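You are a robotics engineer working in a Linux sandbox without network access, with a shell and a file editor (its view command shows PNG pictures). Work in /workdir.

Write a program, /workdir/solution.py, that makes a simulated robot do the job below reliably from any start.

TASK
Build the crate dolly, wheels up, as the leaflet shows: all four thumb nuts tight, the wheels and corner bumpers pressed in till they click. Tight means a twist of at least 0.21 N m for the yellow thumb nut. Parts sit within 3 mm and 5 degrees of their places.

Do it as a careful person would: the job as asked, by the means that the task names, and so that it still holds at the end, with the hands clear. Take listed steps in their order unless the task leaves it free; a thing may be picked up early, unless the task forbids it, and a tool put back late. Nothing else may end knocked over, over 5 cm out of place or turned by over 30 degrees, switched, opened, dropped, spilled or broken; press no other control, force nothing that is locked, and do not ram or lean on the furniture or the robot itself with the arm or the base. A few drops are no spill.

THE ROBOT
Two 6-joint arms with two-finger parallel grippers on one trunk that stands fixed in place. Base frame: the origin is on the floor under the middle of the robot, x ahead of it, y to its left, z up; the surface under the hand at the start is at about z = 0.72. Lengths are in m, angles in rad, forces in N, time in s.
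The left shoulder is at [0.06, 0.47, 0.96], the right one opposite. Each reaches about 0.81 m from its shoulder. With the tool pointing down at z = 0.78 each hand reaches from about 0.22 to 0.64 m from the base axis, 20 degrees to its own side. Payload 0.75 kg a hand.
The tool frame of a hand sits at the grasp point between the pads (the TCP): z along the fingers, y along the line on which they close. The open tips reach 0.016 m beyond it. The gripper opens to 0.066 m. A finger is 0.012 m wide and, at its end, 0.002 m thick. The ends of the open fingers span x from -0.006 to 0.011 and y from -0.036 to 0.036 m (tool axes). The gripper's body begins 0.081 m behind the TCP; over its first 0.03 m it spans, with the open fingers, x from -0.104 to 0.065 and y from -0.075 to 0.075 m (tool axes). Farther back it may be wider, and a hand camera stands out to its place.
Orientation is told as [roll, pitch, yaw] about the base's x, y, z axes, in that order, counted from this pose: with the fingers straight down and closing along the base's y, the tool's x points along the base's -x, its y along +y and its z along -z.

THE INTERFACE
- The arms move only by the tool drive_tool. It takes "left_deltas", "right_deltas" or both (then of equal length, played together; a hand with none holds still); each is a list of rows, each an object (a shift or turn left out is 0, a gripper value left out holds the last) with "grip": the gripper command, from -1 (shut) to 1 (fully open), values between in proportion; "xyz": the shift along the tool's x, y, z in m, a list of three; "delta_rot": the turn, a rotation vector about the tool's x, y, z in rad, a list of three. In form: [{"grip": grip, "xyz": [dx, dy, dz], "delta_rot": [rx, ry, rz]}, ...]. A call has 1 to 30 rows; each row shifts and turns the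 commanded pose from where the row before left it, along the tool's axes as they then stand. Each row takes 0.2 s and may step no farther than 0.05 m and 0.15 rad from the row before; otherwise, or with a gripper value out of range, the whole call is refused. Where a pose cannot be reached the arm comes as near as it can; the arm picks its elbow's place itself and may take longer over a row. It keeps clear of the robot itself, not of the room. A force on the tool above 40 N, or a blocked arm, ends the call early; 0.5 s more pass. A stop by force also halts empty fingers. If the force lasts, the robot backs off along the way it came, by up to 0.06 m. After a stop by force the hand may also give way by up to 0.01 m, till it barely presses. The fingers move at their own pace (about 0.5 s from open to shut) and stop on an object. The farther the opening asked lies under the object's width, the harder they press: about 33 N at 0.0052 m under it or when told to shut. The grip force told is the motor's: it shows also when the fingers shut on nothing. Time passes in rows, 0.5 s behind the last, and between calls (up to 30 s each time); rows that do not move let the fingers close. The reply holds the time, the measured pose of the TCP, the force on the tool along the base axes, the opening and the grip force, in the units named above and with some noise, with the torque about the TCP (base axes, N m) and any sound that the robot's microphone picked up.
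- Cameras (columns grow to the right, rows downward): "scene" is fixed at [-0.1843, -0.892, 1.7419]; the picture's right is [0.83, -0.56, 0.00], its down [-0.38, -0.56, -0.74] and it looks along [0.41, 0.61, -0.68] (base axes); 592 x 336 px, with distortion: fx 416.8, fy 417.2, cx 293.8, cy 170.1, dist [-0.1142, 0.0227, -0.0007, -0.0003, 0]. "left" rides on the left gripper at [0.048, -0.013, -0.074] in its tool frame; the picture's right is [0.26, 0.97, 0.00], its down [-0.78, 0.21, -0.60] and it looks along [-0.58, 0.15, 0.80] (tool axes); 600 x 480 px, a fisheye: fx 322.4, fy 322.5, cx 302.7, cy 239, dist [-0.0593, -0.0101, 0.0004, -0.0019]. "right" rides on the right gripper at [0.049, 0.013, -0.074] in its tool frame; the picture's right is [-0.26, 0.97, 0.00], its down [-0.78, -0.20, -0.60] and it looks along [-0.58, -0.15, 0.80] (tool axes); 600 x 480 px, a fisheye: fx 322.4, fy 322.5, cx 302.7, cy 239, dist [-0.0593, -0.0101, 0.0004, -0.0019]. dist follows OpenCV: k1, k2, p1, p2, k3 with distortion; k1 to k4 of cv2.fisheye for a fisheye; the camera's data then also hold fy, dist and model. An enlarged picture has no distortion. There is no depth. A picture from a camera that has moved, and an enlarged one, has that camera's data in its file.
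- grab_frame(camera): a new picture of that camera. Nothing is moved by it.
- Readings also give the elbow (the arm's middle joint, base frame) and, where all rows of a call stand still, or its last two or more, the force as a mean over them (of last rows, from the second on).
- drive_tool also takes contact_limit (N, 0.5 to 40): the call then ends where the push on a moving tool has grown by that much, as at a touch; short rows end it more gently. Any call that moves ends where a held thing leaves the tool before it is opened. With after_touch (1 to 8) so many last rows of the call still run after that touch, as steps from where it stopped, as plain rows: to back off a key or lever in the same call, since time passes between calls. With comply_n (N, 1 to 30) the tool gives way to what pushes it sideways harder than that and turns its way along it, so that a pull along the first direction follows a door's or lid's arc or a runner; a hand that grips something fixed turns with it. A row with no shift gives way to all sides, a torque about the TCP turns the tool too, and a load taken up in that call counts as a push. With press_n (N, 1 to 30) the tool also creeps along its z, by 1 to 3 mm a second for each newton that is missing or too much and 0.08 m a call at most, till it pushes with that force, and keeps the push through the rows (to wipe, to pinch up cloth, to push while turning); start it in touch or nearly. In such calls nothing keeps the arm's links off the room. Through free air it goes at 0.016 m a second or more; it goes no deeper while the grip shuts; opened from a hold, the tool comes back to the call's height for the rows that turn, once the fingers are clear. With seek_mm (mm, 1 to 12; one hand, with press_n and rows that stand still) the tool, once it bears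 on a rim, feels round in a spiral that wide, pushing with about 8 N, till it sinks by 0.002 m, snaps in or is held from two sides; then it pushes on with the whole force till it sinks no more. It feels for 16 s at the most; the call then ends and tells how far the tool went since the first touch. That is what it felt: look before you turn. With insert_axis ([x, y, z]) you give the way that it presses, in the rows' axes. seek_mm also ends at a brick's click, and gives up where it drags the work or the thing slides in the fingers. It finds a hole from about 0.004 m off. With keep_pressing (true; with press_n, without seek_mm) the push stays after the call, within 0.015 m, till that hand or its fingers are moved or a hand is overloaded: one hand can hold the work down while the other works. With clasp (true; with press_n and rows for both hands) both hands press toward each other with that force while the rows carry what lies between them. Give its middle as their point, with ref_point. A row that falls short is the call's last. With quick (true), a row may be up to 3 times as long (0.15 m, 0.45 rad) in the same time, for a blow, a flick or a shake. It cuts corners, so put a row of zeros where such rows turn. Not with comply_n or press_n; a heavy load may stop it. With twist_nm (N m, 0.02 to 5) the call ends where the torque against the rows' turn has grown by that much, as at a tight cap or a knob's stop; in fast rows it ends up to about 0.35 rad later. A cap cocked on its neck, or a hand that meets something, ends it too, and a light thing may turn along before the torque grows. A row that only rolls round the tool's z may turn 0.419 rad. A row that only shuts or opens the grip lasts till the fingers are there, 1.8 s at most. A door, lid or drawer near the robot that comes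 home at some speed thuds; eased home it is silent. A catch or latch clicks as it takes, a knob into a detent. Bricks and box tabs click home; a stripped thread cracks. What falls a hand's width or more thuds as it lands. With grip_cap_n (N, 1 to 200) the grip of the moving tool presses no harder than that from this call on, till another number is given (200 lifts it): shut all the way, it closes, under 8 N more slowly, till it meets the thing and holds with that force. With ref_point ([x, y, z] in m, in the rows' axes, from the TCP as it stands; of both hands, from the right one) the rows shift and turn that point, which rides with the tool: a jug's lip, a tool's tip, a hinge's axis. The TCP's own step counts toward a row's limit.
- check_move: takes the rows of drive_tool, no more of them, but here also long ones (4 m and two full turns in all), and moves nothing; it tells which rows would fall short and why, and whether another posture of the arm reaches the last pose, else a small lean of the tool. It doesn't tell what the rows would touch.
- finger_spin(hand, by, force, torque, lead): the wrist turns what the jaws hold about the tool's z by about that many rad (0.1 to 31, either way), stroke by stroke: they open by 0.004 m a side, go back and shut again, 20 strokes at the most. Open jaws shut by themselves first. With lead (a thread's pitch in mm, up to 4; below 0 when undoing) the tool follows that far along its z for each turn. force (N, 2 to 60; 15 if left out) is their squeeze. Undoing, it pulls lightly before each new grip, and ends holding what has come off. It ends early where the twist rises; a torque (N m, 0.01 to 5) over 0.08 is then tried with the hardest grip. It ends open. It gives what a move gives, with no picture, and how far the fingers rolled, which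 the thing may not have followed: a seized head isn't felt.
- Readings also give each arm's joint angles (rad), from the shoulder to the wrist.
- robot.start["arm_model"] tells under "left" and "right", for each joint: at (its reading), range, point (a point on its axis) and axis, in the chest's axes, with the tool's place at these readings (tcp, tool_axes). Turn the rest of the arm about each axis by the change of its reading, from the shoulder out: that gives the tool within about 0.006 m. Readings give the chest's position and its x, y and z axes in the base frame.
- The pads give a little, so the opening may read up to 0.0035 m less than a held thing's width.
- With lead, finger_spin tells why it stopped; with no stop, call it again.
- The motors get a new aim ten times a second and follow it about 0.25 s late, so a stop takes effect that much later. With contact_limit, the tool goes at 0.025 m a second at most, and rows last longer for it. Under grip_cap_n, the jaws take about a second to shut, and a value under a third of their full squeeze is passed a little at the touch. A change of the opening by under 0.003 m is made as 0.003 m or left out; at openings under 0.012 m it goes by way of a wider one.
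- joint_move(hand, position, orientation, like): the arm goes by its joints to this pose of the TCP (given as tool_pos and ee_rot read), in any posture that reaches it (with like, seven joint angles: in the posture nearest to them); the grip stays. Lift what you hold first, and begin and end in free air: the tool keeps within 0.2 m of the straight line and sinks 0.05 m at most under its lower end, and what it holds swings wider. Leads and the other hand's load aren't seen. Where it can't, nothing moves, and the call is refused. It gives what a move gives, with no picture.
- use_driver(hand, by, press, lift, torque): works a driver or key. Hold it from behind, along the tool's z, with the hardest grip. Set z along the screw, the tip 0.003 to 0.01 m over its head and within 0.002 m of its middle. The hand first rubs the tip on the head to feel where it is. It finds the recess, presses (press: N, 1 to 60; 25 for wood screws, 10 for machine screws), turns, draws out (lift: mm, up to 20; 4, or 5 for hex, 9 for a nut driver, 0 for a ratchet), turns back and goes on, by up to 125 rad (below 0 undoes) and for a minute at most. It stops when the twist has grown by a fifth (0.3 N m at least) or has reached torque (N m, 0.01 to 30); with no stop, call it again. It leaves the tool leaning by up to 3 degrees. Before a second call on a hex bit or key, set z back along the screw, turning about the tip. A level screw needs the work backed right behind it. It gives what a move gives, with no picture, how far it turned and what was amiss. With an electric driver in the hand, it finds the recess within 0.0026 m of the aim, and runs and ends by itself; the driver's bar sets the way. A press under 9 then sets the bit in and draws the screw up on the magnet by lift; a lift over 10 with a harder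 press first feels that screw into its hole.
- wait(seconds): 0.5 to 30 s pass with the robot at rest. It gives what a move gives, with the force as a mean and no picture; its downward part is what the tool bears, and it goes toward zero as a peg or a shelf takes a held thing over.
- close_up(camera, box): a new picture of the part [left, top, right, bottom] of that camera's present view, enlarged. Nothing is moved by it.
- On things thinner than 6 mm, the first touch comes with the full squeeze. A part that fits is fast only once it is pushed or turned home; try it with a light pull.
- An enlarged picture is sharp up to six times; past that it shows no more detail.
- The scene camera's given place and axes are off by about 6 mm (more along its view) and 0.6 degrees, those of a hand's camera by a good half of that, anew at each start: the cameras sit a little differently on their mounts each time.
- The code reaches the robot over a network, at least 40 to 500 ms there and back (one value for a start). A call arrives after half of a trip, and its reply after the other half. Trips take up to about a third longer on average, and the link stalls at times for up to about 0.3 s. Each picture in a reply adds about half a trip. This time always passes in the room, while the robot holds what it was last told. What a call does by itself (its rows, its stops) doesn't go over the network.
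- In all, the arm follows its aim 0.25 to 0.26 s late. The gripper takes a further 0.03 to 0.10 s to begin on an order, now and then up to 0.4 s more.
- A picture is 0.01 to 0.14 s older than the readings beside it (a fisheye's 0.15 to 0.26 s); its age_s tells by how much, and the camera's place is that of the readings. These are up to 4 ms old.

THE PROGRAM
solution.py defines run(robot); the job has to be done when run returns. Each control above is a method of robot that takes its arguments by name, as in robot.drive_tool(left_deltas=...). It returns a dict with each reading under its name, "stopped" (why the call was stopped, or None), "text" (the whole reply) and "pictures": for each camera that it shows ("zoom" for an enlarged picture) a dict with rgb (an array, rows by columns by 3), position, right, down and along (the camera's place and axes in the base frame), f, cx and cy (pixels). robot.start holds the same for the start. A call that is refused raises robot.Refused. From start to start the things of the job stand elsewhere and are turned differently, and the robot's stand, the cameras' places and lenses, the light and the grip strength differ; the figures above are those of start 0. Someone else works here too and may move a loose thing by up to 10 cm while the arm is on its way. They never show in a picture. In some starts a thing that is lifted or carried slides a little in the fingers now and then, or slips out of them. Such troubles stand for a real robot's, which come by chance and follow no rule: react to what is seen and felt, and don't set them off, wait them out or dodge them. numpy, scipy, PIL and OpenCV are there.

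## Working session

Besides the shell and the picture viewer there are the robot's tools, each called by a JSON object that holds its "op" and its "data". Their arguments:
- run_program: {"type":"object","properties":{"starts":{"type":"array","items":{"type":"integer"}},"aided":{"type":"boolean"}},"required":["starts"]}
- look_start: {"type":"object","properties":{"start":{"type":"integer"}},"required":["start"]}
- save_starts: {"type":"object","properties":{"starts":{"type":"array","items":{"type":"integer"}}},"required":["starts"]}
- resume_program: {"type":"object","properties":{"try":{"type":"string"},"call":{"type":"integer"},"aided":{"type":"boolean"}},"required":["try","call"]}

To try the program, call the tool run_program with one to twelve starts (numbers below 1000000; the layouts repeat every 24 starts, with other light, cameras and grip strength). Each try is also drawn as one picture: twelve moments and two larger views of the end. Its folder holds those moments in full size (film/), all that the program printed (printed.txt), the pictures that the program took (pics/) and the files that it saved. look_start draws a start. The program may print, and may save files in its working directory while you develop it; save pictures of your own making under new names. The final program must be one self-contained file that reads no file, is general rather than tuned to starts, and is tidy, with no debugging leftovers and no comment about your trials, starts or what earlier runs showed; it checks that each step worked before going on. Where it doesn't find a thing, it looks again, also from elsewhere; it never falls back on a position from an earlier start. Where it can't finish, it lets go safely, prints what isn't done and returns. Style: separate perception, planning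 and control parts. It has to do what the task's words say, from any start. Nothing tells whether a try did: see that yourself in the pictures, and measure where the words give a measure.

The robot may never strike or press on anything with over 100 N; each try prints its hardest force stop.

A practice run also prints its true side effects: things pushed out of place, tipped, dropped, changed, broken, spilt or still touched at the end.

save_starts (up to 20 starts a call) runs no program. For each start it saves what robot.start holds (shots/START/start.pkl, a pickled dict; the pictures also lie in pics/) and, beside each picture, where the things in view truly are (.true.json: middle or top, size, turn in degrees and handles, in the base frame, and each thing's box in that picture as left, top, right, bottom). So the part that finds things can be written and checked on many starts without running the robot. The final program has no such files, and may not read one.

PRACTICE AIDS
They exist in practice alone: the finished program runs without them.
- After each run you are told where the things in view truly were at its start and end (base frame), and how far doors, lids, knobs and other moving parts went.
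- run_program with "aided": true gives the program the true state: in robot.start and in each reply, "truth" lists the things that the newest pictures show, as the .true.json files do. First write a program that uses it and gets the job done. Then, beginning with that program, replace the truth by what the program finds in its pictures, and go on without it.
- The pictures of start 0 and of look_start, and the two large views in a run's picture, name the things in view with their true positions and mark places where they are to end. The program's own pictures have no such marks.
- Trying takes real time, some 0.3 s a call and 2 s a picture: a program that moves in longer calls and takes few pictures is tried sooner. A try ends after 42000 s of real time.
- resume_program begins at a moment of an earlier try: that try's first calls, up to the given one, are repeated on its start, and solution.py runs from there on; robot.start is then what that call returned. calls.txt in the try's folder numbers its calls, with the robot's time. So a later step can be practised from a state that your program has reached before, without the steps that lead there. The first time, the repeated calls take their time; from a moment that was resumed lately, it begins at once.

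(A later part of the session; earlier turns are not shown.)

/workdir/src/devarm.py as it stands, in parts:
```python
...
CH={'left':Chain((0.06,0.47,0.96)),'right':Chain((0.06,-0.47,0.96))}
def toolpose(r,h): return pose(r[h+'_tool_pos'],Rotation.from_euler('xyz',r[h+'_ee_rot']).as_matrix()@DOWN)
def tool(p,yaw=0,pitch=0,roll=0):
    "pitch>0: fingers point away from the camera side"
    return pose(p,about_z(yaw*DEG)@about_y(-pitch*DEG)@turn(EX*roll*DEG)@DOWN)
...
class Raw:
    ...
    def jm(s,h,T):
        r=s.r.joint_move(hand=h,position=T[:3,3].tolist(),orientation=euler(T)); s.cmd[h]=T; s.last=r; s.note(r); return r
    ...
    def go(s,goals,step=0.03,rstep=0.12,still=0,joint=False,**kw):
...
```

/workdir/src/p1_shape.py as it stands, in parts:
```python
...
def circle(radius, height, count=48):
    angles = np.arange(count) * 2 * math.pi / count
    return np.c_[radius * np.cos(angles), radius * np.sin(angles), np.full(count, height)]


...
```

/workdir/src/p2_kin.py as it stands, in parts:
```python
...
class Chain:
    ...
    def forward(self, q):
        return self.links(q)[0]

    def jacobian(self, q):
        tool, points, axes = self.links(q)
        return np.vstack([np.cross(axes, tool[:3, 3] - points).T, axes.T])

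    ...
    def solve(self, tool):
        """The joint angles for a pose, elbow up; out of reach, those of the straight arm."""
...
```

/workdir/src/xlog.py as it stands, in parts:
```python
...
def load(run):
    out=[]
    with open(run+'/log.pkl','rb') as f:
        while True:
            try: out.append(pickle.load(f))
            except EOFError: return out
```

```bash
cd /workdir
cat > tmp/f1.py <<'E'
import sys,pickle; sys.path.insert(0,'/workdir/src')
from devarm import *
np.set_printoptions(precision=1,suppress=True,linewidth=200)
L=pickle.load(open('/workdir/runs/009_start0/raw.pkl','rb'))
h='left'; c=CH[h]; prev=None
for cmd,r in L[1:48]:
    qc=c.solve(cmd[h]); q=c.solve(toolpose(r,h))
    W=np.r_[r.get(h+'_mean force',r[h+'_contact_force']),r[h+'_torque']]
    tau=c.jacobian(q).T@W
    if prev is not None: print('dq',(q-prev)*1000,'e',(qc-q)*1000,'tau',tau*10)
    prev=q
E
python3 tmp/f1.py
```

```text
dq [ 0.2 -0.1  0.5  0.  -0.4  0.2] e [  4.3 -25.4  -0.9  -0.7  -2.9   7.2] tau [ -0.5   0.9 -27.6  -1.2 -17.9  -0.3]
dq [ 169.8  389.6 -580.2    0.9  180.2  167.8] e [  3.5   7.7 -37.1  -1.6  10.6   8.5] tau [-0.1 10.8 31.6 -0.3 20.9 -0.3]
dq [424.6 -87.7 165.5   3.7 -63.3 422.2] e [ -0.9 -28.2  -6.2  -5.4   1.1   6.4] tau [  2.   -0.4 -22.5   1.5 -16.3  -0.3]
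dq [ -18.3 -534.4  676.2   -1.6 -153.9  -13.7] e [ -5.8 -22.3   0.4  -3.8   0.6  -3. ] tau [  1.3  -2.9 -26.3   1.6 -13.1   0.1]
dq [-255.5  217.3 -352.2   -2.2  127.9 1309.1] e [ -5.4   0.6 -24.9  -1.5  10.1   3.6] tau [ 1.2  4.9 25.5  1.7 13.1 -0.2]
dq [-195.5  273.8 -112.5   -3.1 -154.6 -188. ] e [ -1.8  -1.6 -23.2   1.5   3.8  -0.3] tau [ 2.5  7.9 29.5  1.4 19.9 -0. ]
dq [ -60.3   21.4   66.7  -85.2 -252.9 -537.2] e [ 0.  -4.9 -2.8 -4.1 -2.3 -7.3] tau [  1.9 -11.6  -9.8   1.3  -0.8   0.8]
dq [-183.6   89.5  -72.5   86.   139.  -743.6] e [  0.6   0.4 -23.2   0.8  10.7  -8.1] tau [ 1.9  8.3 31.2 -0.  17.6 -0.2]
dq [  25.    50.8  -80.5    1.8   33.  -498.6] e [  4.1  -2.1 -23.6  -1.   10.2  -4.6] tau [ 0.1  9.4 31.6 -0.4 18.2 -0.1]
dq [ 231.6   -1.9   21.6  -10.7 -438.2  749.8] e [ -0.9 -23.5 -10.7  -4.1   0.9   3.2] tau [-2.6  1.7 -6.5  0.2 -3.5  0.4]
dq [ -46.9  131.5 -244.     4.9  534.2 1511.4] e [ -4.3  -8.7 -14.3   4.8   4.1   4.9] tau [ 5.3 10.9 38.4  1.3 25.8 -0.1]
dq [ -55.4 -141.1  201.7    3.5  -41.2  823.2] e [ -4.1 -36.    2.9   1.2  -5.1  -0.8] tau [  2.4   1.9 -32.9   1.9 -24.7   0.1]
dq [ -143.   -231.3   400.3   303.6  -415.2 -1701.8] e [ -2.4 -29.3  -3.6   3.    3.1  -3. ] tau [ -1.8   4.  -26.    1.  -16.3  -0.7]
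dq [ 247.   162.2 -276.3 -645.9  426.4 -347.7] e [  3.1  -4.9 -16.7 -10.2   7.   -2.6] tau [-3.8  5.1 27.3  4.4 16.2  0.5]
dq [ -144.4   -42.7    28.4   341.7   -75.3 -1650. ] e [ -1.7  -3.9 -20.8   1.7   9.9  -4.4] tau [-0.7  4.7 28.  -1.2 16.4 -0.2]
dq [ -24.1  -14.8   64.8 -154.1  171.   711.9] e [ -2.8 -26.7  -2.3  -7.6   2.6   0.6] tau [  0.9   4.3 -21.8  -0.3 -19.9   0.1]
dq [ -15.3  244.1 -312.3  152.4 -136.9  289.2] e [ -5.9  -7.6 -11.9   3.5 -11.2  -2. ] tau [ 4.2  9.5 32.6  0.8 23.3 -0.6]
dq [-0.8  2.  -3.4  1.8 -9.6 -1.5] e [-3.7 -6.3 -7.2 -3.5  2.1  1.2] tau [  4.4 -15.3 -13.1   1.   -1.8  -0.2]
dq [ 0.5  3.2  1.4 -0.9 -1.7  7.8] e [ 0.2 -6.  -8.2  3.9 -5.  -8.6] tau [-5.7 -0.6 16.1 -2.8 14.4 -0.3]
dq [ 0.3  2.4  0.7  1.2 -0.6 -4. ] e [  2.3  -8.2 -10.1  -0.5  -5.5  -4.5] tau [ 3.  13.7 34.7  0.8 20.7  0.3]
dq [ 12.1   0.3 -30.7  -1.6   1.3   0.5] e [  2.3 -41.1  -2.   -0.9 -11.8  -2.4] tau [-0.4 22.7 12.6  0.5  0.6  0.5]
dq [ 0.  -0.2 -5.9 -3.  11.5  9.9] e [  0.8 -15.4  -9.4  -2.4   1.2  -4.5] tau [-2.5 12.2 24.   0.3 12.7  0.3]
dq [-18.7   0.2  -1.  -15.3  -0.   -2.1] e [ -0.3 -13.7  -7.1  -1.9  -7.   -3.2] tau [-0.1  3.6  9.7  1.1  7.7  0.2]
dq [ -3.1   1.   -1.5 -11.4  12.2  22.9] e [ -0.1 -11.8  -4.5  -5.8  -1.4   0.7] tau [ 0.6  4.1 21.3  1.2 14.2 -0. ]
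dq [ 0.3 -0.6  1.6 -5.3  1.6 -0.3] e [  2.5 -13.2  -2.6  -4.8   0.7   0.8] tau [ 0.4 -2.5 -0.9  0.7 -0.9 -0.1]
dq [ -2.2  -0.1   6.8  -5.2 -14.7  -0.2] e [  0.9 -12.5  -6.2  -6.9   2.    3.4] tau [  0.3 -11.6 -16.4   0.9  -6.3   0.5]
dq [ 6.4 -0.   0.7  2.  -0.   0.8] e [  3.6 -32.2  -3.8   5.8  -1.5  -7.2] tau [  1.   -2.9 -28.8  -1.1 -22.   -0.3]
dq [ 0.1 -0.2 -0.1  2.   0.7 -5.5] e [  4.5 -28.5  -5.1  -2.1  -2.6  -3.5] tau [  1.   -3.9 -28.7  -0.9 -20.4  -0.2]
dq [-42.1 -27.3  25.3  16.  -22.6  -5.3] e [ -2.3 -37.   -3.9   2.2   0.7   1.8] tau [  2.9  -5.6 -37.8  -0.8 -26.8  -0.7]
dq [-0.2  1.1  5.1  1.9 -5.4  4.3] e [  3.5 -27.6  -5.9  -0.8   3.   10.2] tau [  1.7  -2.  -31.2  -0.8 -22.3  -0.2]
dq [ 0.5 -2.6  0.8 -3.9 10.4 10.5] e [  3.4 -36.8  -2.7  -4.7   3.   -1.8] tau [ -0.5   5.2 -24.2   0.3 -23.3  -0.1]
dq [ 0.9 -3.2  1.7 -1.   1.1 -0.9] e [  7.5 -32.1  -7.9  -9.7   8.9  -1.4] tau [ -0.9   2.7 -31.5   0.1 -27.6   0.3]
dq [ 0.3 -0.5  2.9 -0.6 -0.5  0.5] e [  6.4 -28.3 -10.7  -9.    6.6  -0. ] tau [  0.2  -7.6 -40.6   0.8 -27.2   0.3]
dq [  4.5  -1.   -1.6 -11.2   6.8   7.7] e [  4.6 -21.2 -15.2  -7.7   2.3   2.5] tau [-4.2 17.  23.6 -0.4  9.5  0.1]
dq [ 1.8  0.9 -4.  -2.   2.5  1.3] e [  5.1 -25.4 -13.3  -7.1   1.9  -0.5] tau [-2.3 15.4 14.4  0.4  3.9  0.1]
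dq [  1.2  -0.8  -1.8 -10.6   1.5  -0.8] e [  3.2 -28.  -12.7   0.6   0.4  -4.2] tau [-1.7 19.7 18.3  0.3  4.1 -0.2]
dq [-0.   0.2 -1.3  0.   1.2 -0.1] e [  3.  -28.4  -9.3   0.5  -1.6  -2.4] tau [-2.5 17.4 17.8  0.4  4.5  0.3]
dq [-15.6   3.8 -11.7  -1.8 -23.6 -10.9] e [ -2.   -7.1 -15.4   2.3  -5.1  -3.2] tau [ 0.8  9.8 31.3  1.6 22.2  0. ]
dq [ -0.4   1.   -4.1  27.3 -10.3 -20.6] e [  3.2 -37.2 -11.4   2.1  -1.9  -1.5] tau [-2.2 21.3 13.2 -1.2  0.8  0.1]
dq [ 8.3 -0.9 16.7  3.1 -9.4  2.4] e [  3.4 -28.3  -4.4   1.5   0.4  -5.4] tau [  1.3  -5.8 -33.8  -0.9 -22.7  -0.3]
dq [  0.3  -0.4 -15.9  13.   -2.2 -16.8] e [  2.7 -25.8  -8.6  -1.6  -4.3  -2.7] tau [-1.6 21.5 27.4 -1.3 12.3 -0.3]
dq [ 4.4 -0.7 -0.2 -3.   2.2  5.4] e [  3.5 -23.1  -7.7  -2.3   5.   -4.6] tau [-3.6  6.2  2.2 -0.5 -2.2 -0. ]
dq [ 297.7 -553.4  966.5   14.6 -332.9 -957.6] e [  6.6 -24.1   1.   -2.6   1.9  -2.4] tau [ -3.9   0.6 -24.6  -0.8 -13.8   0.6]
dq [  8.1 -48.1   6.7 -13.7  32.3  26.6] e [  1.1 -22.7  -0.7  -2.7   6.4  -0.1] tau [  1.2   0.3 -25.    1.1 -18.3   0.3]
dq [-0.4 -5.7  4.5  0.   1.2 -0.4] e [  1.7 -20.4  -0.7  -2.    7.4  -4. ] tau [  0.5   0.7 -23.7   1.  -16.8   0.2]
dq [-28.5  -0.6  -2.   -2.  -33.6  21.9] e [ -1.8  -8.6 -18.9  -0.7   3.   -0.4] tau [ 0.1  7.8 15.1  0.9  6.8  0.3]
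```

```bash
cd /workdir; head -c 9000 runs/005_start0/printed.txt | grep -E "^(zero|x|y|z)" | cut -c1-150; cat > tmp/f2.py <<'E'
import sys,pickle; sys.path.insert(0,'/workdir/src')
from devarm import *
np.set_printoptions(precision=1,suppress=True,linewidth=200)
for st in (0,5):
  L=pickle.load(open(f'/workdir/runs/009_start{st}/raw.pkl','rb'))
  h='right'; c=CH[h]; prev=None; print(st)
  for cmd,r in L[18:40]:
    qc=c.solve(cmd[h]); q=c.solve(toolpose(r,h)); j=np.delete(r[h+'_joint angles'],2)
    if prev is not None: print('dc',(qc-prev)*1000,'e',(qc-q)*1000,'ej',(qc-j)*1000, 'still' if h+'_mean force' in r else '',round(r['time']-t,1))
    prev=qc; t=r['time']
E
python3 tmp/f2.py
```

```text
zero t 0.8 [0.3433, 0.0782, 0.9929] [0.012, 0.009, -0.003] F [-1.5, 0.5, -0.8] q [0.944, 0.461, 0.0, 1.143, 0.002, 1.553, 0.941] None [] wall 0.7
zero t 1.7 [0.3433, 0.0782, 0.9929] [0.012, 0.01, -0.003] F [-1.6, 0.6, -0.7] q [0.944, 0.461, 0.0, 1.143, 0.002, 1.553, 0.941] None [] wall 1.3
x+80 t 3.1 [0.4208, 0.0793, 0.9939] [0.01, 0.01, 0.0] F [-11.7, 12.3, -4.7] q [0.826, 0.695, 0.0, 0.737, 0.002, 1.724, 0.824] None [] wall 2.5
zero t 4.0 [0.4212, 0.0788, 0.9945] [0.01, 0.01, 0.0] F [-11.9, 13.4, -5.1] q [0.826, 0.696, 0.0, 0.731, 0.002, 1.728, 0.824] None [] wall 3.2
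zero t 4.8 [0.4212, 0.0788, 0.9945] [0.009, 0.01, 0.0] F [-10.8, 12.5, -5.3] q [0.826, 0.698, 0.0, 0.731, 0.002, 1.728, 0.824] None [] wall 3.8
z-100 t 6.5 [0.4226, 0.077, 0.8995] [0.003, 0.005, -0.004] F [1.5, -2.6, 3.8] q [0.826, 0.707, 0.0, 1.03, 0.002, 1.41, 0.82] None [] wall 5.2
zero t 7.3 [0.4226, 0.077, 0.8986] [0.005, 0.005, -0.004] F [1.1, -1.1, 3.6] q [0.826, 0.709, 0.0, 1.031, 0.002, 1.41, 0.82] None [] wall 6.1
y+1 t 8.2 [0.422, 0.0778, 0.8967] [0.007, 0.009, -0.004] F [1.6, -3.3, 3.5] q [0.826, 0.709, 0.0, 1.037, 0.002, 1.407, 0.82] None [] wall 6.8
y+1 t 9.1 [0.4219, 0.078, 0.8963] [0.009, 0.009, -0.004] F [2.1, -3.4, 3.0] q [0.824, 0.71, 0.0, 1.038, 0.002, 1.407, 0.82] None [] wall 7.5
y+1 t 9.9 [0.4225, 0.0795, 0.8951] [0.009, 0.01, -0.004] F [4.1, -4.4, 2.7] q [0.822, 0.71, 0.0, 1.042, 0.002, 1.405, 0.817] None [] wall 8.2
y+1 t 10.7 [0.4212, 0.081, 0.8914] [0.014, 0.016, -0.004] F [6.4, -6.8, 2.8] q [0.822, 0.71, 0.0, 1.054, 0.002, 1.398, 0.817] None [] wall 8.9
y+1 t 11.7 [0.4225, 0.0822, 0.891] [0.014, 0.016, -0.004] F [6.3, -7.5, 1.2] q [0.819, 0.71, 0.0, 1.056, 0.002, 1.398, 0.815] None [] wall 9.8
y+1 t 12.6 [0.4212, 0.0835, 0.8882] [0.018, 0.019, -0.004] F [7.6, -8.6, 0.8] q [0.819, 0.71, 0.0, 1.066, 0.002, 1.393, 0.813] None [] wall 10.8
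y+1 t 13.4 [0.4213, 0.0836, 0.8875] [0.02, 0.019, -0.004] F [7.8, -9.6, 0.5] q [0.819, 0.709, 0.0, 1.068, 0.002, 1.391, 0.813] None [] wall 11.4
y+1 t 14.3 [0.4212, 0.0856, 0.8862] [0.022, 0.023, -0.003] F [10.3, -11.9, 0.4] q [0.815, 0.709, 0.0, 1.073, 0.002, 1.391, 0.812] None [] wall 12.1
y-1 t 15.2 [0.4211, 0.0858, 0.8858] [0.022, 0.023, -0.003] F [6.1, -8.1, -0.6] q [0.815, 0.709, 0.0, 1.075, 0.002, 1.389, 0.812] None [] wall 12.8
y-1 t 16.0 [0.4211, 0.0858, 0.886] [0.021, 0.023, -0.003] F [-1.0, 1.6, -3.4] q [0.815, 0.709, 0.0, 1.075, 0.002, 1.389, 0.812] None [] wall 13.5
y-1 t 16.9 [0.422, 0.085, 0.8881] [0.019, 0.019, -0.003] F [-4.9, 5.7, -2.7] q [0.815, 0.709, 0.0, 1.068, 0.002, 1.393, 0.812] None [] wall 14.2
y-1 t 17.7 [0.4225, 0.0844, 0.8891] [0.015, 0.017, -0.004] F [-7.0, 7.4, -2.8] q [0.815, 0.709, 0.0, 1.065, 0.002, 1.393, 0.812] None [] wall 15.1
y-1 t 18.6 [0.4233, 0.0831, 0.891] [0.014, 0.016, -0.004] F [-8.1, 8.4, -1.6] q [0.815, 0.709, 0.0, 1.059, 0.002, 1.395, 0.812] None [] wall 15.7
y-1 t 19.4 [0.4232, 0.0825, 0.8921] [0.012, 0.014, -0.004] F [-8.4, 9.6, -2.5] q [0.817, 0.709, 0.0, 1.054, 0.002, 1.398, 0.813] None [] wall 16.4
y-1 t 20.3 [0.4231, 0.0813, 0.8936] [0.011, 0.012, -0.002] F [-9.7, 11.4, -2.2] q [0.819, 0.709, 0.0, 1.049, 0.002, 1.4, 0.815] None [] wall 17.1
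y-1 t 21.1 [0.423, 0.0804, 0.8936] [0.011, 0.012, -0.002] F [-10.6, 9.1, -2.0] q [0.82, 0.71, 0.0, 1.045, 0.002, 1.401, 0.817] None [] wall 17.8
x+1 t 22.0 [0.4231, 0.08, 0.894] [0.011, 0.012, -0.004] F [-10.5, 11.2, -1.5] q [0.82, 0.712, 0.0, 1.04, 0.002, 1.405, 0.817] None [] wall 18.5
x+1 t 22.9 [0.4239, 0.079, 0.8936] [0.011, 0.012, -0.004] F [-10.6, 12.1, -1.0] q [0.82, 0.717, 0.0, 1.033, 0.002, 1.407, 0.817] None [] wall 19.4
x+1 t 23.7 [0.424, 0.0789, 0.8937] [0.011, 0.012, -0.004] F [-10.6, 10.0, -1.5] q [0.82, 0.717, 0.0, 1.031, 0.002, 1.407, 0.817] None [] wall 20.1
x+1 t 24.6 [0.4248, 0.0779, 0.8943] [0.009, 0.012, -0.004] F [-11.1, 11.1, -1.1] q [0.82, 0.723, 0.0, 1.023, 0.002, 1.412, 0.817] None [] wall 20.7
x+1 t 25.4 [0.4251, 0.0781, 0.8944] [0.009, 0.012, -0.004] F [-8.7, 8.9, -0.6] q [0.82, 0.723, 0.0, 1.021, 0.002, 1.414, 0.815] None [] wall 21.4
x+1 t 26.3 [0.4262, 0.0781, 0.8941] [0.009, 0.012, -0.004] F [-11.3, 10.4, -1.3] q [0.819, 0.726, 0.0, 1.014, 0.002, 1.415, 0.815] None [] wall 22.1
x+1 t 27.1 [0.4273, 0.0778, 0.8941] [0.009, 0.012, -0.004] F [-11.0, 11.7, -1.7] q [0.817, 0.73, 0.0, 1.009, 0.003, 1.419, 0.813] None [] wall 22.7
x+1 t 28.0 [0.4288, 0.0785, 0.8938] [0.009, 0.011, -0.004] F [-10.6, 11.3, -2.0] q [0.815, 0.733, 0.0, 1.004, 0.003, 1.421, 0.81] None [] wall 23.6
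x-1 t 28.9 [0.429, 0.0783, 0.8938] [0.009, 0.011, -0.004] F [-10.2, 11.7, -1.5] q [0.815, 0.735, 0.0, 1.002, 0.003, 1.421, 0.81] None [] wall 24.3
x-1 t 29.7 [0.4291, 0.0782, 0.8938] [0.009, 0.011, -0.004] F [-5.2, 6.1, -0.6] q [0.815, 0.735, 0.0, 1.0, 0.003, 1.421, 0.81] None [] wall 25.0
x-1 t 30.6 [0.4291, 0.0782, 0.8938] [0.009, 0.011, -0.004] F [1.2, -2.2, 1.8] q [0.815, 0.735, 0.0, 1.0, 0.003, 1.421, 0.81] None [] wall 25.7
x-1 t 31.5 [0.4285, 0.0787, 0.8929] [0.01, 0.014, -0.003] F [5.8, -6.7, 2.2] q [0.815, 0.735, 0.0, 1.004, 0.003, 1.421, 0.81] None [] wall 26.4
x-1 t 32.3 [0.4278, 0.0796, 0.8909] [0.014, 0.016, -0.004] F [6.6, -6.7, 1.4] q [0.815, 0.735, 0.0, 1.011, 0.003, 1.419, 0.81] None [] wall 27.1
x-1 t 33.2 [0.4267, 0.0804, 0.8886] [0.018, 0.019, -0.004] F [8.3, -8.0, 1.2] q [0.815, 0.735, 0.0, 1.018, 0.003, 1.415, 0.81] None [] wall 28.0
x-1 t 34.1 [0.4255, 0.0798, 0.8879] [0.018, 0.021, -0.002] F [9.9, -8.7, -0.3] q [0.817, 0.735, 0.0, 1.021, 0.003, 1.414, 0.813] None [] wall 28.7
x-1 t 34.9 [0.4243, 0.0804, 0.8864] [0.021, 0.023, -0.002] F [10.5, -10.4, 0.0] q [0.819, 0.735, 0.0, 1.026, 0.003, 1.412, 0.813] None [] wall 29.4
z+1 t 35.8 [0.4242, 0.0804, 0.8865] [0.021, 0.023, -0.002] F [10.4, -11.2, 0.7] q [0.819, 0.735, 0.0, 1.028, 0.003, 1.412, 0.813] None [] wall 30.2
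z+1 t 36.7 [0.4241, 0.0804, 0.8866] [0.021, 0.023, -0.002] F [5.7, -5.3, -1.8] q [0.819, 0.733, 0.0, 1.028, 0.003, 1.412, 0.815] None [] wall 30.9
z+1 t 37.5 [0.4235, 0.0806, 0.8861] [0.023, 0.025, -0.002] F [11.4, -11.1, 0.7] q [0.819, 0.733, 0.0, 1.03, 0.003, 1.412, 0.815] None [] wall 31.6
z+1 t 38.4 [0.4234, 0.0807, 0.8862] [0.023, 0.025, -0.002] F [8.3, -9.7, -1.5] q [0.819, 0.733, 0.0, 1.031, 0.003, 1.412, 0.815] None [] wall 32.6
z+1 t 39.2 [0.4232, 0.0808, 0.8863] [0.023, 0.025, -0.002] F [6.9, -7.8, -4.4] q [0.819, 0.733, 0.0, 1.031, 0.003, 1.412, 0.815] None [] wall 33.3
z+1 t 40.1 [0.4226, 0.0812, 0.8864] [0.026, 0.028, -0.002] F [4.6, -3.8, -3.8] q [0.819, 0.731, 0.0, 1.031, 0.003, 1.417, 0.815] None [] wall 34.0
z+1 t 41.0 [0.4222, 0.0816, 0.8868] [0.028, 0.03, -0.002] F [3.4, -3.5, -4.8] q [0.819, 0.731, 0.0, 1.031, 0.003, 1.419, 0.815] None [] wall 34.6
z+1 t 41.8 [0.4221, 0.0816, 0.8877] [0.028, 0.03, -0.002] F [-1.4, 1.1, -5.0] q [0.819, 0.731, 0.0
0
dc [ 1.4  3.3  1.3 -5.2  3.6  1.8] e [  3.9 -10.   -7.1  -5.4  -2.2   1.5] ej [  4.5 -10.3  -5.5  -5.2  -4.4   0.8]  0.9
dc [ 4.4  3.5  0.3  6.6 -8.8 -2. ] e [ 0.5 -8.1 -6.8  1.7  1.1 -1.6] ej [ 1.9 -8.7 -5.2  1.3 -1.2 -1.1]  0.8
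dc [ 2.4  0.2 -1.2 -3.1 -1.   0. ] e [ 1.1 -7.7 -7.7 -0.4 -0.8 -0.7] ej [  0.3 -10.6  -6.4   0.2  -2.2  -1.1]  0.9
dc [ 12.1 -32.5 -22.7  -2.1  -5.1   2.6] e [ -2.4 -39.3  -5.9  -0.2   1.9  -3.4] ej [ -1.6 -41.1  -2.   -0.9  -0.3  -1.5] still 1.5
dc [ -1.5  25.4 -13.3  -4.5  24.5   7.8] e [ -3.4 -14.  -15.9  -1.   12.3   4.6] ej [ -4.1 -15.7 -12.4  -1.4   9.2   4.2] still 1.5
dc [-19.8   2.    1.3 -14.7  -8.2  -0.9] e [ -3.2 -12.9  -8.2  -4.2  -3.2   3.3] ej [ -2.9 -13.7  -7.1  -4.1  -3.    3.4] still 1.4
dc [ -2.9   2.9   1.1 -15.2  17.8  26.7] e [-5.8 -9.8 -8.1 -1.5  6.3  0.1] ej [ -5.8 -12.8  -5.   -1.3   4.8   2.1] still 1.7
dc [ 2.9 -2.   3.5 -4.3  3.7 -0.1] e [ -3.1 -13.   -2.7  -1.3   6.5   0.5] ej [ -2.9 -14.8  -1.5  -2.6   6.5   2. ]  0.8
dc [ -3.8   0.6   3.3  -7.4 -13.3   2.4] e [ -2.  -11.2  -2.5  -7.5  -1.9   5.2] ej [ -1.7 -14.2   0.8  -8.   -4.8   6.4] still 1.5
dc [  9.1 -19.8   3.1  14.7  -3.6  -9.7] e [  2.6 -31.5  -0.8   0.4  -1.    0.9] ej [  2.4 -34.   -0.2   1.7  -1.4   1.7] still 1.9
dc [ 1.   3.6 -1.4 -5.9 -0.4 -1.8] e [  3.5 -27.1  -3.7  -5.5  -0.7   2. ] ej [  3.4 -28.4  -1.5  -4.2  -1.8   1.9] still 1.4
dc [-48.9 -35.9  26.5  20.4 -19.2  -0. ] e [ -5.1 -39.7   2.9   2.5  -0.6   3.8] ej [ -5.5 -41.2   4.    3.2  -0.    4.9]  1.9
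dc [ 5.6 10.5  3.1 -1.1 -3.1 12.7] e [  0.1 -27.5   0.5   2.1   0.7   3.8] ej [  0.1 -30.7   4.    1.   -2.1   3.6]  0.8
dc [  0.4 -11.8   4.   -7.8  10.3  -1.5] e [ -0.1 -38.5   2.    0.8   3.9  -0.4] ej [  0.5 -39.5   2.    0.2   3.2   1. ] still 1.5
dc [ 4.9  1.5 -3.5 -6.1  7.  -0.4] e [  4.8 -35.4  -3.2  -6.    3.8   1.6] ej [  5.4 -38.   -1.5  -5.8   1.2   1.6] still 1.5
dc [-0.8  3.4  0.1  0.1 -2.9  1.9] e [  4.  -31.8  -3.   -6.    0.7   4.5] ej [  4.7 -32.6  -1.3  -5.8  -1.6   5.5]  0.8
dc [ 2.7  6.1 -6.1 -9.9  2.5 10.2] e [  3.2 -25.1  -9.5  -1.    0.4   4.5] ej [  3.3 -26.5  -7.4  -0.7  -0.2   5.7]  0.9
dc [ 2.4 -3.4 -2.  -1.4  2.1 -1.6] e [  2.8 -29.2  -9.2  -0.3  -2.    1.6] ej [  2.7 -29.9  -9.5  -2.1  -2.    2.1] still 1.4
dc [-0.7 -3.4 -1.3 -2.9  0.  -4.5] e [  2.1 -31.8 -10.3   0.5  -2.2  -2. ] ej [  2.  -33.3  -8.7   1.   -2.   -0.4] still 1.6
dc [-0.2 -0.2  2.   0.  -0.9  1.7] e [  1.3 -31.2  -8.3   1.3  -2.   -1.3] ej [  1.8 -33.5  -6.7   1.   -2.9   1.3]  0.8
dc [-20.6  25.  -17.7  -0.  -27.  -11.7] e [ -4.3  -8.5 -15.5   1.6  -2.5  -0.9] ej [ -3.9 -10.5 -12.4   1.   -3.9  -0.5]  1.0
5
dc [ 1.4  3.3  1.3 -5.2  3.6  1.8] e [ 0.1 -9.9 -7.5 -1.4 -0.  -0.7] ej [  0.5 -10.3  -6.5  -2.2  -0.4   0.8]  0.8
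dc [ 4.4  3.5  0.3  6.6 -8.8 -2. ] e [ 0.4 -7.3 -8.   6.2 -7.5 -2. ] ej [ 1.9 -8.7 -6.2  4.3 -8.2  0.9]  0.9
dc [ 2.4  0.2 -1.2 -3.1 -1.   0. ] e [  2.8  -9.  -10.1   2.7  -6.6  -1.9] ej [  2.3 -11.6  -6.4   1.2  -9.2   0.9]  1.0
dc [ 12.1 -32.5 -22.7  -2.1  -5.1   2.6] e [  0.7 -33.3 -15.8  -0.7  -1.4   2.8] ej [  0.4 -36.1 -13.   -0.9  -3.3   3.5] still 1.5
dc [ -1.5  25.4 -13.3  -4.5  24.5   7.8] e [ -1.1  -8.6 -13.9  -1.    4.9   1. ] ej [ -1.1 -10.7 -12.4  -1.4   5.2   1.2] still 1.4
dc [-19.8   2.    1.3 -14.7  -8.2  -0.9] e [ -4.5  -9.4 -10.2  -0.4  -0.6   0.8] ej [ -2.9 -11.7  -6.1  -0.1  -3.    1.4] still 1.4
dc [ -2.9   2.9   1.1 -15.2  17.8  26.7] e [-3.9 -9.3 -8.6 -4.5 -1.1  3.1] ej [ -2.8 -12.8  -5.   -5.3  -4.2   4.1] still 1.6
dc [ 2.9 -2.   3.5 -4.3  3.7 -0.1] e [ -0.  -12.7  -2.7  -8.2   0.2   3.9] ej [  0.1 -14.8  -1.5  -5.6  -0.5   4. ]  0.8
dc [ -3.8   0.6   3.3  -7.4 -13.3   2.4] e [ -3.9 -13.   -1.1  -5.5  -2.3   4.7] ej [ -3.7 -14.2   0.8  -6.   -3.8   6.4] still 1.4
dc [  9.1 -19.8   3.1  14.7  -3.6  -9.7] e [  0.8 -32.5   1.3   2.4  -2.9  -2.4] ej [  0.4 -34.    3.8   2.7  -3.4  -0.3] still 1.9
dc [ 1.   3.6 -1.4 -5.9 -0.4 -1.8] e [  1.5 -27.3  -7.8  -2.7   4.8  -1.1] ej [  1.4 -30.4  -4.5  -3.2   3.2  -0.1] still 1.4
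dc [-48.9 -35.9  26.5  20.4 -19.2  -0. ] e [ -4.  -38.7   2.9   3.4  -5.1   4.7] ej [ -4.5 -41.2   6.    3.2  -6.    4.9]  1.8
dc [ 5.6 10.5  3.1 -1.1 -3.1 12.7] e [  1.1 -28.1  -1.    2.9  -0.8   4.5] ej [  1.1 -28.7   2.    2.   -2.1   5.6]  0.8
dc [  0.4 -11.8   4.   -7.8  10.3  -1.5] e [  0.5 -35.5  -4.7  -4.1   9.3  -0.4] ej [  0.5 -37.5  -3.   -5.8   8.2   1. ] still 1.5
dc [ 4.9  1.5 -3.5 -6.1  7.  -0.4] e [  3.6 -32.1 -10.   -6.2   4.1   0.4] ej [  3.4 -34.   -6.5  -5.8   1.2   0.6] still 1.4
dc [-0.8  3.4  0.1  0.1 -2.9  1.9] e [  2.7 -28.7  -9.2  -6.1   0.6   2.1] ej [  2.7 -30.6  -6.3  -5.8  -1.6   2.5]  0.8
dc [ 2.7  6.1 -6.1 -9.9  2.5 10.2] e [  3.3 -22.8 -14.5  -8.    2.5   5.7] ej [  3.3 -24.5 -12.4  -8.7   0.8   7.7]  0.8
dc [ 2.4 -3.4 -2.  -1.4  2.1 -1.6] e [  1.5 -26.8 -11.7  -2.2  -1.1   4.9] ej [  0.7 -27.9 -10.5  -2.1  -2.    4.1] still 1.5
dc [-0.7 -3.4 -1.3 -2.9  0.  -4.5] e [  0.1 -28.3 -12.4  -2.8   2.1  -0.1] ej [ -0.  -31.3  -8.7  -3.   -0.    2.6] still 1.4
dc [-0.2 -0.2  2.   0.  -0.9  1.7] e [ -0.1 -28.3 -10.1  -2.8   0.7   1.6] ej [ -0.2 -29.5  -6.7  -3.   -0.9   4.3]  0.8
dc [-20.6  25.  -17.7  -0.  -27.  -11.7] e [ -2.4  -6.9 -14.3  -1.3  -4.3  -2.9] ej [ -1.9  -8.5 -12.4  -3.   -4.9  -0.5]  1.0
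```

```bash
cd /workdir; cat >> src/devarm.py <<'E'
def which(robot):
    import pickle
    for s in range(24):
        d=pickle.load(open(f'/workdir/shots/{s}/start.pkl','rb'))
        if d['left_tool_pos']==robot.start['left_tool_pos'] and d['right_tool_pos']==robot.start['right_tool_pos'] and d['left_torque']==robot.start['left_torque']: return s
E
cat > solution.py <<'E'
import sys,time,pickle; sys.path.insert(0,'/workdir/src')
from devarm import *
def run(robot):
    a=Raw(robot); v=which(robot)
    G={'left':tool((0.45,0.15,0.88),-20),'right':tool((0.45,-0.15,0.88),20)}
    for h in G: a.jm(h,G[h])
    q0={h:CH[h].solve(G[h]) for h in G}
    def at(dl,dr,**k): a.go({'left':CH['left'].forward(q0['left']+dl),'right':CH['right'].forward(q0['right']+dr)},**k)
    I=np.eye(6)
    if v in (0,1,2):
        st=0.003 if v==1 else 0.002
        for k in [*range(1,21),*range(19,-21,-1),*range(-19,1)]:
            at(I[v]*k*st,I[v+3]*k*0.002)
    if v==3:
        for k in range(25): at(I[0]*k*1e-5,I[5]*k*1e-5)
        for k in range(40): at(I[2]*0.02*(k%2),np.ones(6)*0.03*(k%2))
    pickle.dump(a.log,open('raw.pkl','wb'))
E
cat > tmp/plot.py <<'E'
import cv2,numpy as np
COL=[(255,0,0),(0,160,0),(0,0,255),(200,0,200),(0,160,200),(160,160,0),(0,0,0)]
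def panel(series,title='',size=(450,300),lines=True):
    W,H=size; im=np.full((H,W,3),255,np.uint8)
    X=np.concatenate([np.asarray(s[0],float) for s in series]); Y=np.concatenate([np.asarray(s[1],float) for s in series])
    x0,x1,y0,y1=X.min(),X.max()+1e-9,Y.min(),Y.max()+1e-9
    f=lambda x,y:(int(40+(x-x0)/(x1-x0)*(W-50)),int(H-20-(y-y0)/(y1-y0)*(H-40)))
    for y in np.linspace(y0,y1,5): cv2.line(im,f(x0,y),f(x1,y),(225,)*3); cv2.putText(im,'%.3g'%y,(0,f(x0,y)[1]),0,0.35,(0,0,0))
    for x in np.linspace(x0,x1,5): cv2.putText(im,'%.3g'%x,(f(x,y0)[0]-12,H-4),0,0.35,(0,0,0))
    for k,(x,y) in enumerate(series):
        P=[f(a,b) for a,b in zip(x,y)]
        if lines:
            for p,q in zip(P,P[1:]): cv2.line(im,p,q,COL[k%7],1,cv2.LINE_AA)
        for p in P: cv2.circle(im,p,2,COL[k%7],-1)
    cv2.putText(im,title,(45,12),0,0.45,(0,0,0)); return im
def grid(ims,cols,out='/workdir/tmp/a.png'):
    ims=list(ims)
    while len(ims)%cols: ims.append(np.full_like(ims[0],255))
    cv2.imwrite(out,np.vstack([np.hstack(ims[i:i+cols]) for i in range(0,len(ims),cols)]))
E
```

```text
(no output)
```

{"op": "run_program", "data": {"starts": [0,1,2,3]}}

```text
start 0: the program ran to its end; ended at 72 s after 82 calls; force stops 0; side effects: none; picture: runs/010_start0/film.png
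truly, at the start (base frame, m): dolly brace middle [0.307, 0.142, 0.74], turned -90.0 degrees; dolly brace middle [0.307, -0.202, 0.74], turned -90.0 degrees; wheel fork middle [0.415, 0.228, 0.747], turned -90.0 degrees; wheel fork middle [0.542, 0.228, 0.747], turned -90.0 degrees; wheel fork middle [0.415, -0.288, 0.747], turned -90.0 degrees; wheel fork middle [0.542, -0.288, 0.747], turned -90.0 degrees; yellow thumb nut middle [0.249, 0.135, 0.728], turned 79.0 degrees; dolly wheel middle [0.541, 0.473, 0.739], turned 72.0 degrees; corner bumper middle [0.436, 0.355, 0.736], turned -78.0 degrees; yellow thumb nut middle [0.456, 0.426, 0.728], turned 94.0 degrees; dolly wheel middle [0.61, 0.34, 0.745], turned -20.0 degrees; corner bumper middle [0.547, 0.363, 0.736], turned -90.0 degrees; yellow thumb nut middle [0.377, -0.355, 0.734], turned -90.0 degrees; dolly wheel middle [0.457, -0.358, 0.751], turned -90.0 degrees; corner bumper middle [0.395, -0.44, 0.736], turned 124.0 degrees; yellow thumb nut middle [0.295, -0.425, 0.734], turned 109.0 degrees
truly, at the end (base frame, m): dolly brace middle [0.307, 0.142, 0.74], turned -90.0 degrees; dolly brace middle [0.307, -0.202, 0.74], turned -90.0 degrees; wheel fork middle [0.415, 0.228, 0.747], turned -90.0 degrees; wheel fork middle [0.542, 0.228, 0.747], turned -90.0 degrees; wheel fork middle [0.415, -0.288, 0.747], turned -90.0 degrees; wheel fork middle [0.542, -0.288, 0.747], turned -90.0 degrees; yellow thumb nut middle [0.249, 0.135, 0.728], turned 79.0 degrees; dolly wheel middle [0.541, 0.473, 0.739], turned 72.0 degrees; corner bumper middle [0.436, 0.355, 0.736], turned -78.0 degrees; yellow thumb nut middle [0.456, 0.426, 0.728], turned 94.0 degrees; dolly wheel middle [0.61, 0.34, 0.745],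 turned -20.0 degrees; corner bumper middle [0.547, 0.363, 0.736], turned -90.0 degrees; yellow thumb nut middle [0.377, -0.355, 0.734], turned -90.0 degrees; dolly wheel middle [0.457, -0.358, 0.751], turned -90.0 degrees; corner bumper middle [0.395, -0.44, 0.736], turned 124.0 degrees; yellow thumb nut middle [0.295, -0.425, 0.734], turned 109.0 degrees

start 1: the program ran to its end; ended at 75 s after 82 calls; force stops 0; side effects: none; picture: runs/010_start1/film.png
truly, at the start (base frame, m): dolly brace middle [0.307, 0.092, 0.74], turned -90.0 degrees; dolly brace middle [0.307, -0.252, 0.74], turned -90.0 degrees; wheel fork middle [0.416, 0.178, 0.747], turned -90.0 degrees; wheel fork middle [0.543, 0.178, 0.747], turned -90.0 degrees; wheel fork middle [0.415, -0.338, 0.747], turned -90.0 degrees; wheel fork middle [0.542, -0.338, 0.747], turned -90.0 degrees; yellow thumb nut middle [0.401, 0.243, 0.734], turned 26.0 degrees; dolly wheel middle [0.57, 0.423, 0.739], turned 91.0 degrees; corner bumper middle [0.337, 0.352, 0.734], turned -52.0 degrees; yellow thumb nut middle [0.318, 0.298, 0.734], turned 89.0 degrees; dolly wheel middle [0.606, 0.255, 0.745], turned -88.0 degrees; corner bumper middle [0.547, 0.313, 0.736], turned -90.0 degrees; yellow thumb nut middle [0.377, -0.405, 0.734], turned -90.0 degrees; dolly wheel middle [0.457, -0.408, 0.751], turned -90.0 degrees; corner bumper middle [0.603, -0.524, 0.73], turned -42.0 degrees; yellow thumb nut middle [0.545, -0.529, 0.728], turned 175.0 degrees
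truly, at the end (base frame, m): dolly brace middle [0.307, 0.092, 0.74], turned -90.0 degrees; dolly brace middle [0.307, -0.252, 0.74], turned -90.0 degrees; wheel fork middle [0.416, 0.178, 0.747], turned -90.0 degrees; wheel fork middle [0.543, 0.178, 0.747], turned -90.0 degrees; wheel fork middle [0.415, -0.338, 0.747], turned -90.0 degrees; wheel fork middle [0.542, -0.338, 0.747], turned -90.0 degrees; yellow thumb nut middle [0.401, 0.243, 0.734], turned 26.0 degrees; dolly wheel middle [0.57, 0.423, 0.739], turned 91.0 degrees; corner bumper middle [0.337, 0.352, 0.734], turned -52.0 degrees; yellow thumb nut middle [0.318, 0.298, 0.734], turned 89.0 degrees; dolly wheel middle [0.606, 0.255, 0.745], turned -88.0 degrees; corner bumper middle [0.547, 0.313, 0.736], turned -90.0 degrees; yellow thumb nut middle [0.377, -0.405, 0.734], turned -90.0 degrees; dolly wheel middle [0.457, -0.408, 0.751], turned -90.0 degrees; corner bumper middle [0.603, -0.524, 0.73], turned -42.0 degrees; yellow thumb nut middle [0.545, -0.529, 0.728], turned 175.0 degrees

start 2: the program ran to its end; ended at 69 s after 82 calls; force stops 0; side effects: none; picture: runs/010_start2/film.png
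truly, at the start (base frame, m): dolly brace middle [0.307, 0.142, 0.74], turned -90.0 degrees; dolly brace middle [0.307, -0.202, 0.74], turned -90.0 degrees; wheel fork middle [0.399, 0.307, 0.747], turned 176.0 degrees; wheel fork middle [0.542, 0.228, 0.747], turned -90.0 degrees; wheel fork middle [0.415, -0.288, 0.747], turned -90.0 degrees; wheel fork middle [0.542, -0.288, 0.747], turned -90.0 degrees; yellow thumb nut middle [0.471, 0.346, 0.734], turned 111.0 degrees; dolly wheel middle [0.487, 0.439, 0.739], turned -55.0 degrees; corner bumper middle [0.295, 0.389, 0.736], turned 38.0 degrees; yellow thumb nut middle [0.452, 0.28, 0.734], turned -9.0 degrees; dolly wheel middle [0.547, 0.298, 0.751], turned -90.0 degrees; corner bumper middle [0.547, 0.363, 0.736], turned -90.0 degrees; yellow thumb nut middle [0.377, -0.355, 0.734], turned -90.0 degrees; dolly wheel middle [0.457, -0.358, 0.751], turned -90.0 degrees; corner bumper middle [0.457, -0.485, 0.73], turned -59.0 degrees; yellow thumb nut middle [0.377, -0.42, 0.734], turned -90.0 degrees
truly, at the end (base frame, m): dolly brace middle [0.307, 0.142, 0.74], turned -90.0 degrees; dolly brace middle [0.307, -0.202, 0.74], turned -90.0 degrees; wheel fork middle [0.399, 0.307, 0.747], turned 176.0 degrees; wheel fork middle [0.542, 0.228, 0.747], turned -90.0 degrees; wheel fork middle [0.415, -0.288, 0.747], turned -90.0 degrees; wheel fork middle [0.542, -0.288, 0.747], turned -90.0 degrees; yellow thumb nut middle [0.471, 0.346, 0.734], turned 111.0 degrees; dolly wheel middle [0.487, 0.439, 0.739], turned -55.0 degrees; corner bumper middle [0.295, 0.389, 0.736], turned 38.0 degrees; yellow thumb nut middle [0.452, 0.28, 0.734], turned -9.0 degrees; dolly wheel middle [0.547, 0.298, 0.751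], turned -90.0 degrees; corner bumper middle [0.547, 0.363, 0.736], turned -90.0 degrees; yellow thumb nut middle [0.377, -0.355, 0.734], turned -90.0 degrees; dolly wheel middle [0.457, -0.358, 0.751], turned -90.0 degrees; corner bumper middle [0.457, -0.485, 0.73], turned -59.0 degrees; yellow thumb nut middle [0.377, -0.42, 0.734], turned -90.0 degrees

start 3: the program ran to its end; ended at 79 s after 67 calls; force stops 0; side effects: none; picture: runs/010_start3/film.png
truly, at the start (base frame, m): dolly brace middle [0.357, 0.192, 0.74], turned -90.0 degrees; dolly brace middle [0.357, -0.152, 0.74], turned -90.0 degrees; wheel fork middle [0.465, 0.32, 0.747], turned 17.0 degrees; wheel fork middle [0.593, 0.278, 0.747], turned -90.0 degrees; wheel fork middle [0.465, -0.238, 0.747], turned -90.0 degrees; wheel fork middle [0.632, -0.248, 0.747], turned -80.0 degrees; yellow thumb nut middle [0.548, 0.519, 0.728], turned 76.0 degrees; dolly wheel middle [0.464, 0.417, 0.745], turned 83.0 degrees; corner bumper middle [0.467, 0.498, 0.73], turned -68.0 degrees; yellow thumb nut middle [0.523, 0.428, 0.734], turned 78.0 degrees; dolly wheel middle [0.595, 0.358, 0.745], turned 167.0 degrees; corner bumper middle [0.597, 0.413, 0.736], turned -90.0 degrees; yellow thumb nut middle [0.427, -0.305, 0.734], turned -90.0 degrees; dolly wheel middle [0.507, -0.308, 0.751], turned -90.0 degrees; corner bumper middle [0.413, -0.392, 0.736], turned -114.0 degrees; yellow thumb nut middle [0.671, -0.387, 0.731], turned -89.0 degrees
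truly, at the end (base frame, m): dolly brace middle [0.357, 0.192, 0.74], turned -90.0 degrees; dolly brace middle [0.357, -0.152, 0.74], turned -90.0 degrees; wheel fork middle [0.465, 0.32, 0.747], turned 17.0 degrees; wheel fork middle [0.593, 0.278, 0.747], turned -90.0 degrees; wheel fork middle [0.465, -0.238, 0.747], turned -90.0 degrees; wheel fork middle [0.632, -0.248, 0.747], turned -80.0 degrees; yellow thumb nut middle [0.548, 0.519, 0.728], turned 76.0 degrees; dolly wheel middle [0.464, 0.417, 0.745], turned 83.0 degrees; corner bumper middle [0.467, 0.498, 0.73], turned -68.0 degrees; yellow thumb nut middle [0.523, 0.428, 0.734], turned 78.0 degrees; dolly wheel middle [0.595, 0.358, 0.745], turned 167.0 degrees; corner bumper middle [0.597, 0.413, 0.736], turned -90.0 degrees; yellow thumb nut middle [0.427, -0.305, 0.734], turned -90.0 degrees; dolly wheel middle [0.507, -0.308, 0.751], turned -90.0 degrees; corner bumper middle [0.413, -0.392, 0.736], turned -114.0 degrees; yellow thumb nut middle [0.671, -0.387, 0.731], turned -89.0 degrees
```

```bash
cd /workdir; cat > tmp/f3.py <<'E'
import sys,pickle; sys.path.insert(0,'/workdir/src'); sys.path.insert(0,'/workdir/tmp')
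from devarm import *
from plot import *
ims=[]
def get(st,h):
    L=pickle.load(open(f'/workdir/runs/010_start{st}/raw.pkl','rb'))[1:]
    return np.array([CH[h].solve(c[h]) for c,r in L])*1000,np.array([CH[h].solve(toolpose(r,h)) for c,r in L])*1000
for h,o in (('left',0),('right',3)):
  for st in (0,1,2):
    C,Q=get(st,h); j=st+o; n=np.arange(len(C))
    ims.append(panel([(C[:,j]-C[0,j],Q[:,j]-C[0,j])],f'joint {j}'))
    ims.append(panel([(n,(C-Q)[:,k]) for k in range(6)],f'e all, joint {j} moved'))
for h in CH:
    C,Q=get(3,h); n=np.arange(len(C)); ims.append(panel([(n,(C-Q)[:,k]) for k in range(6)],h))
grid(ims,4)
E
python3 tmp/f3.py
```

```text
(no output)
```

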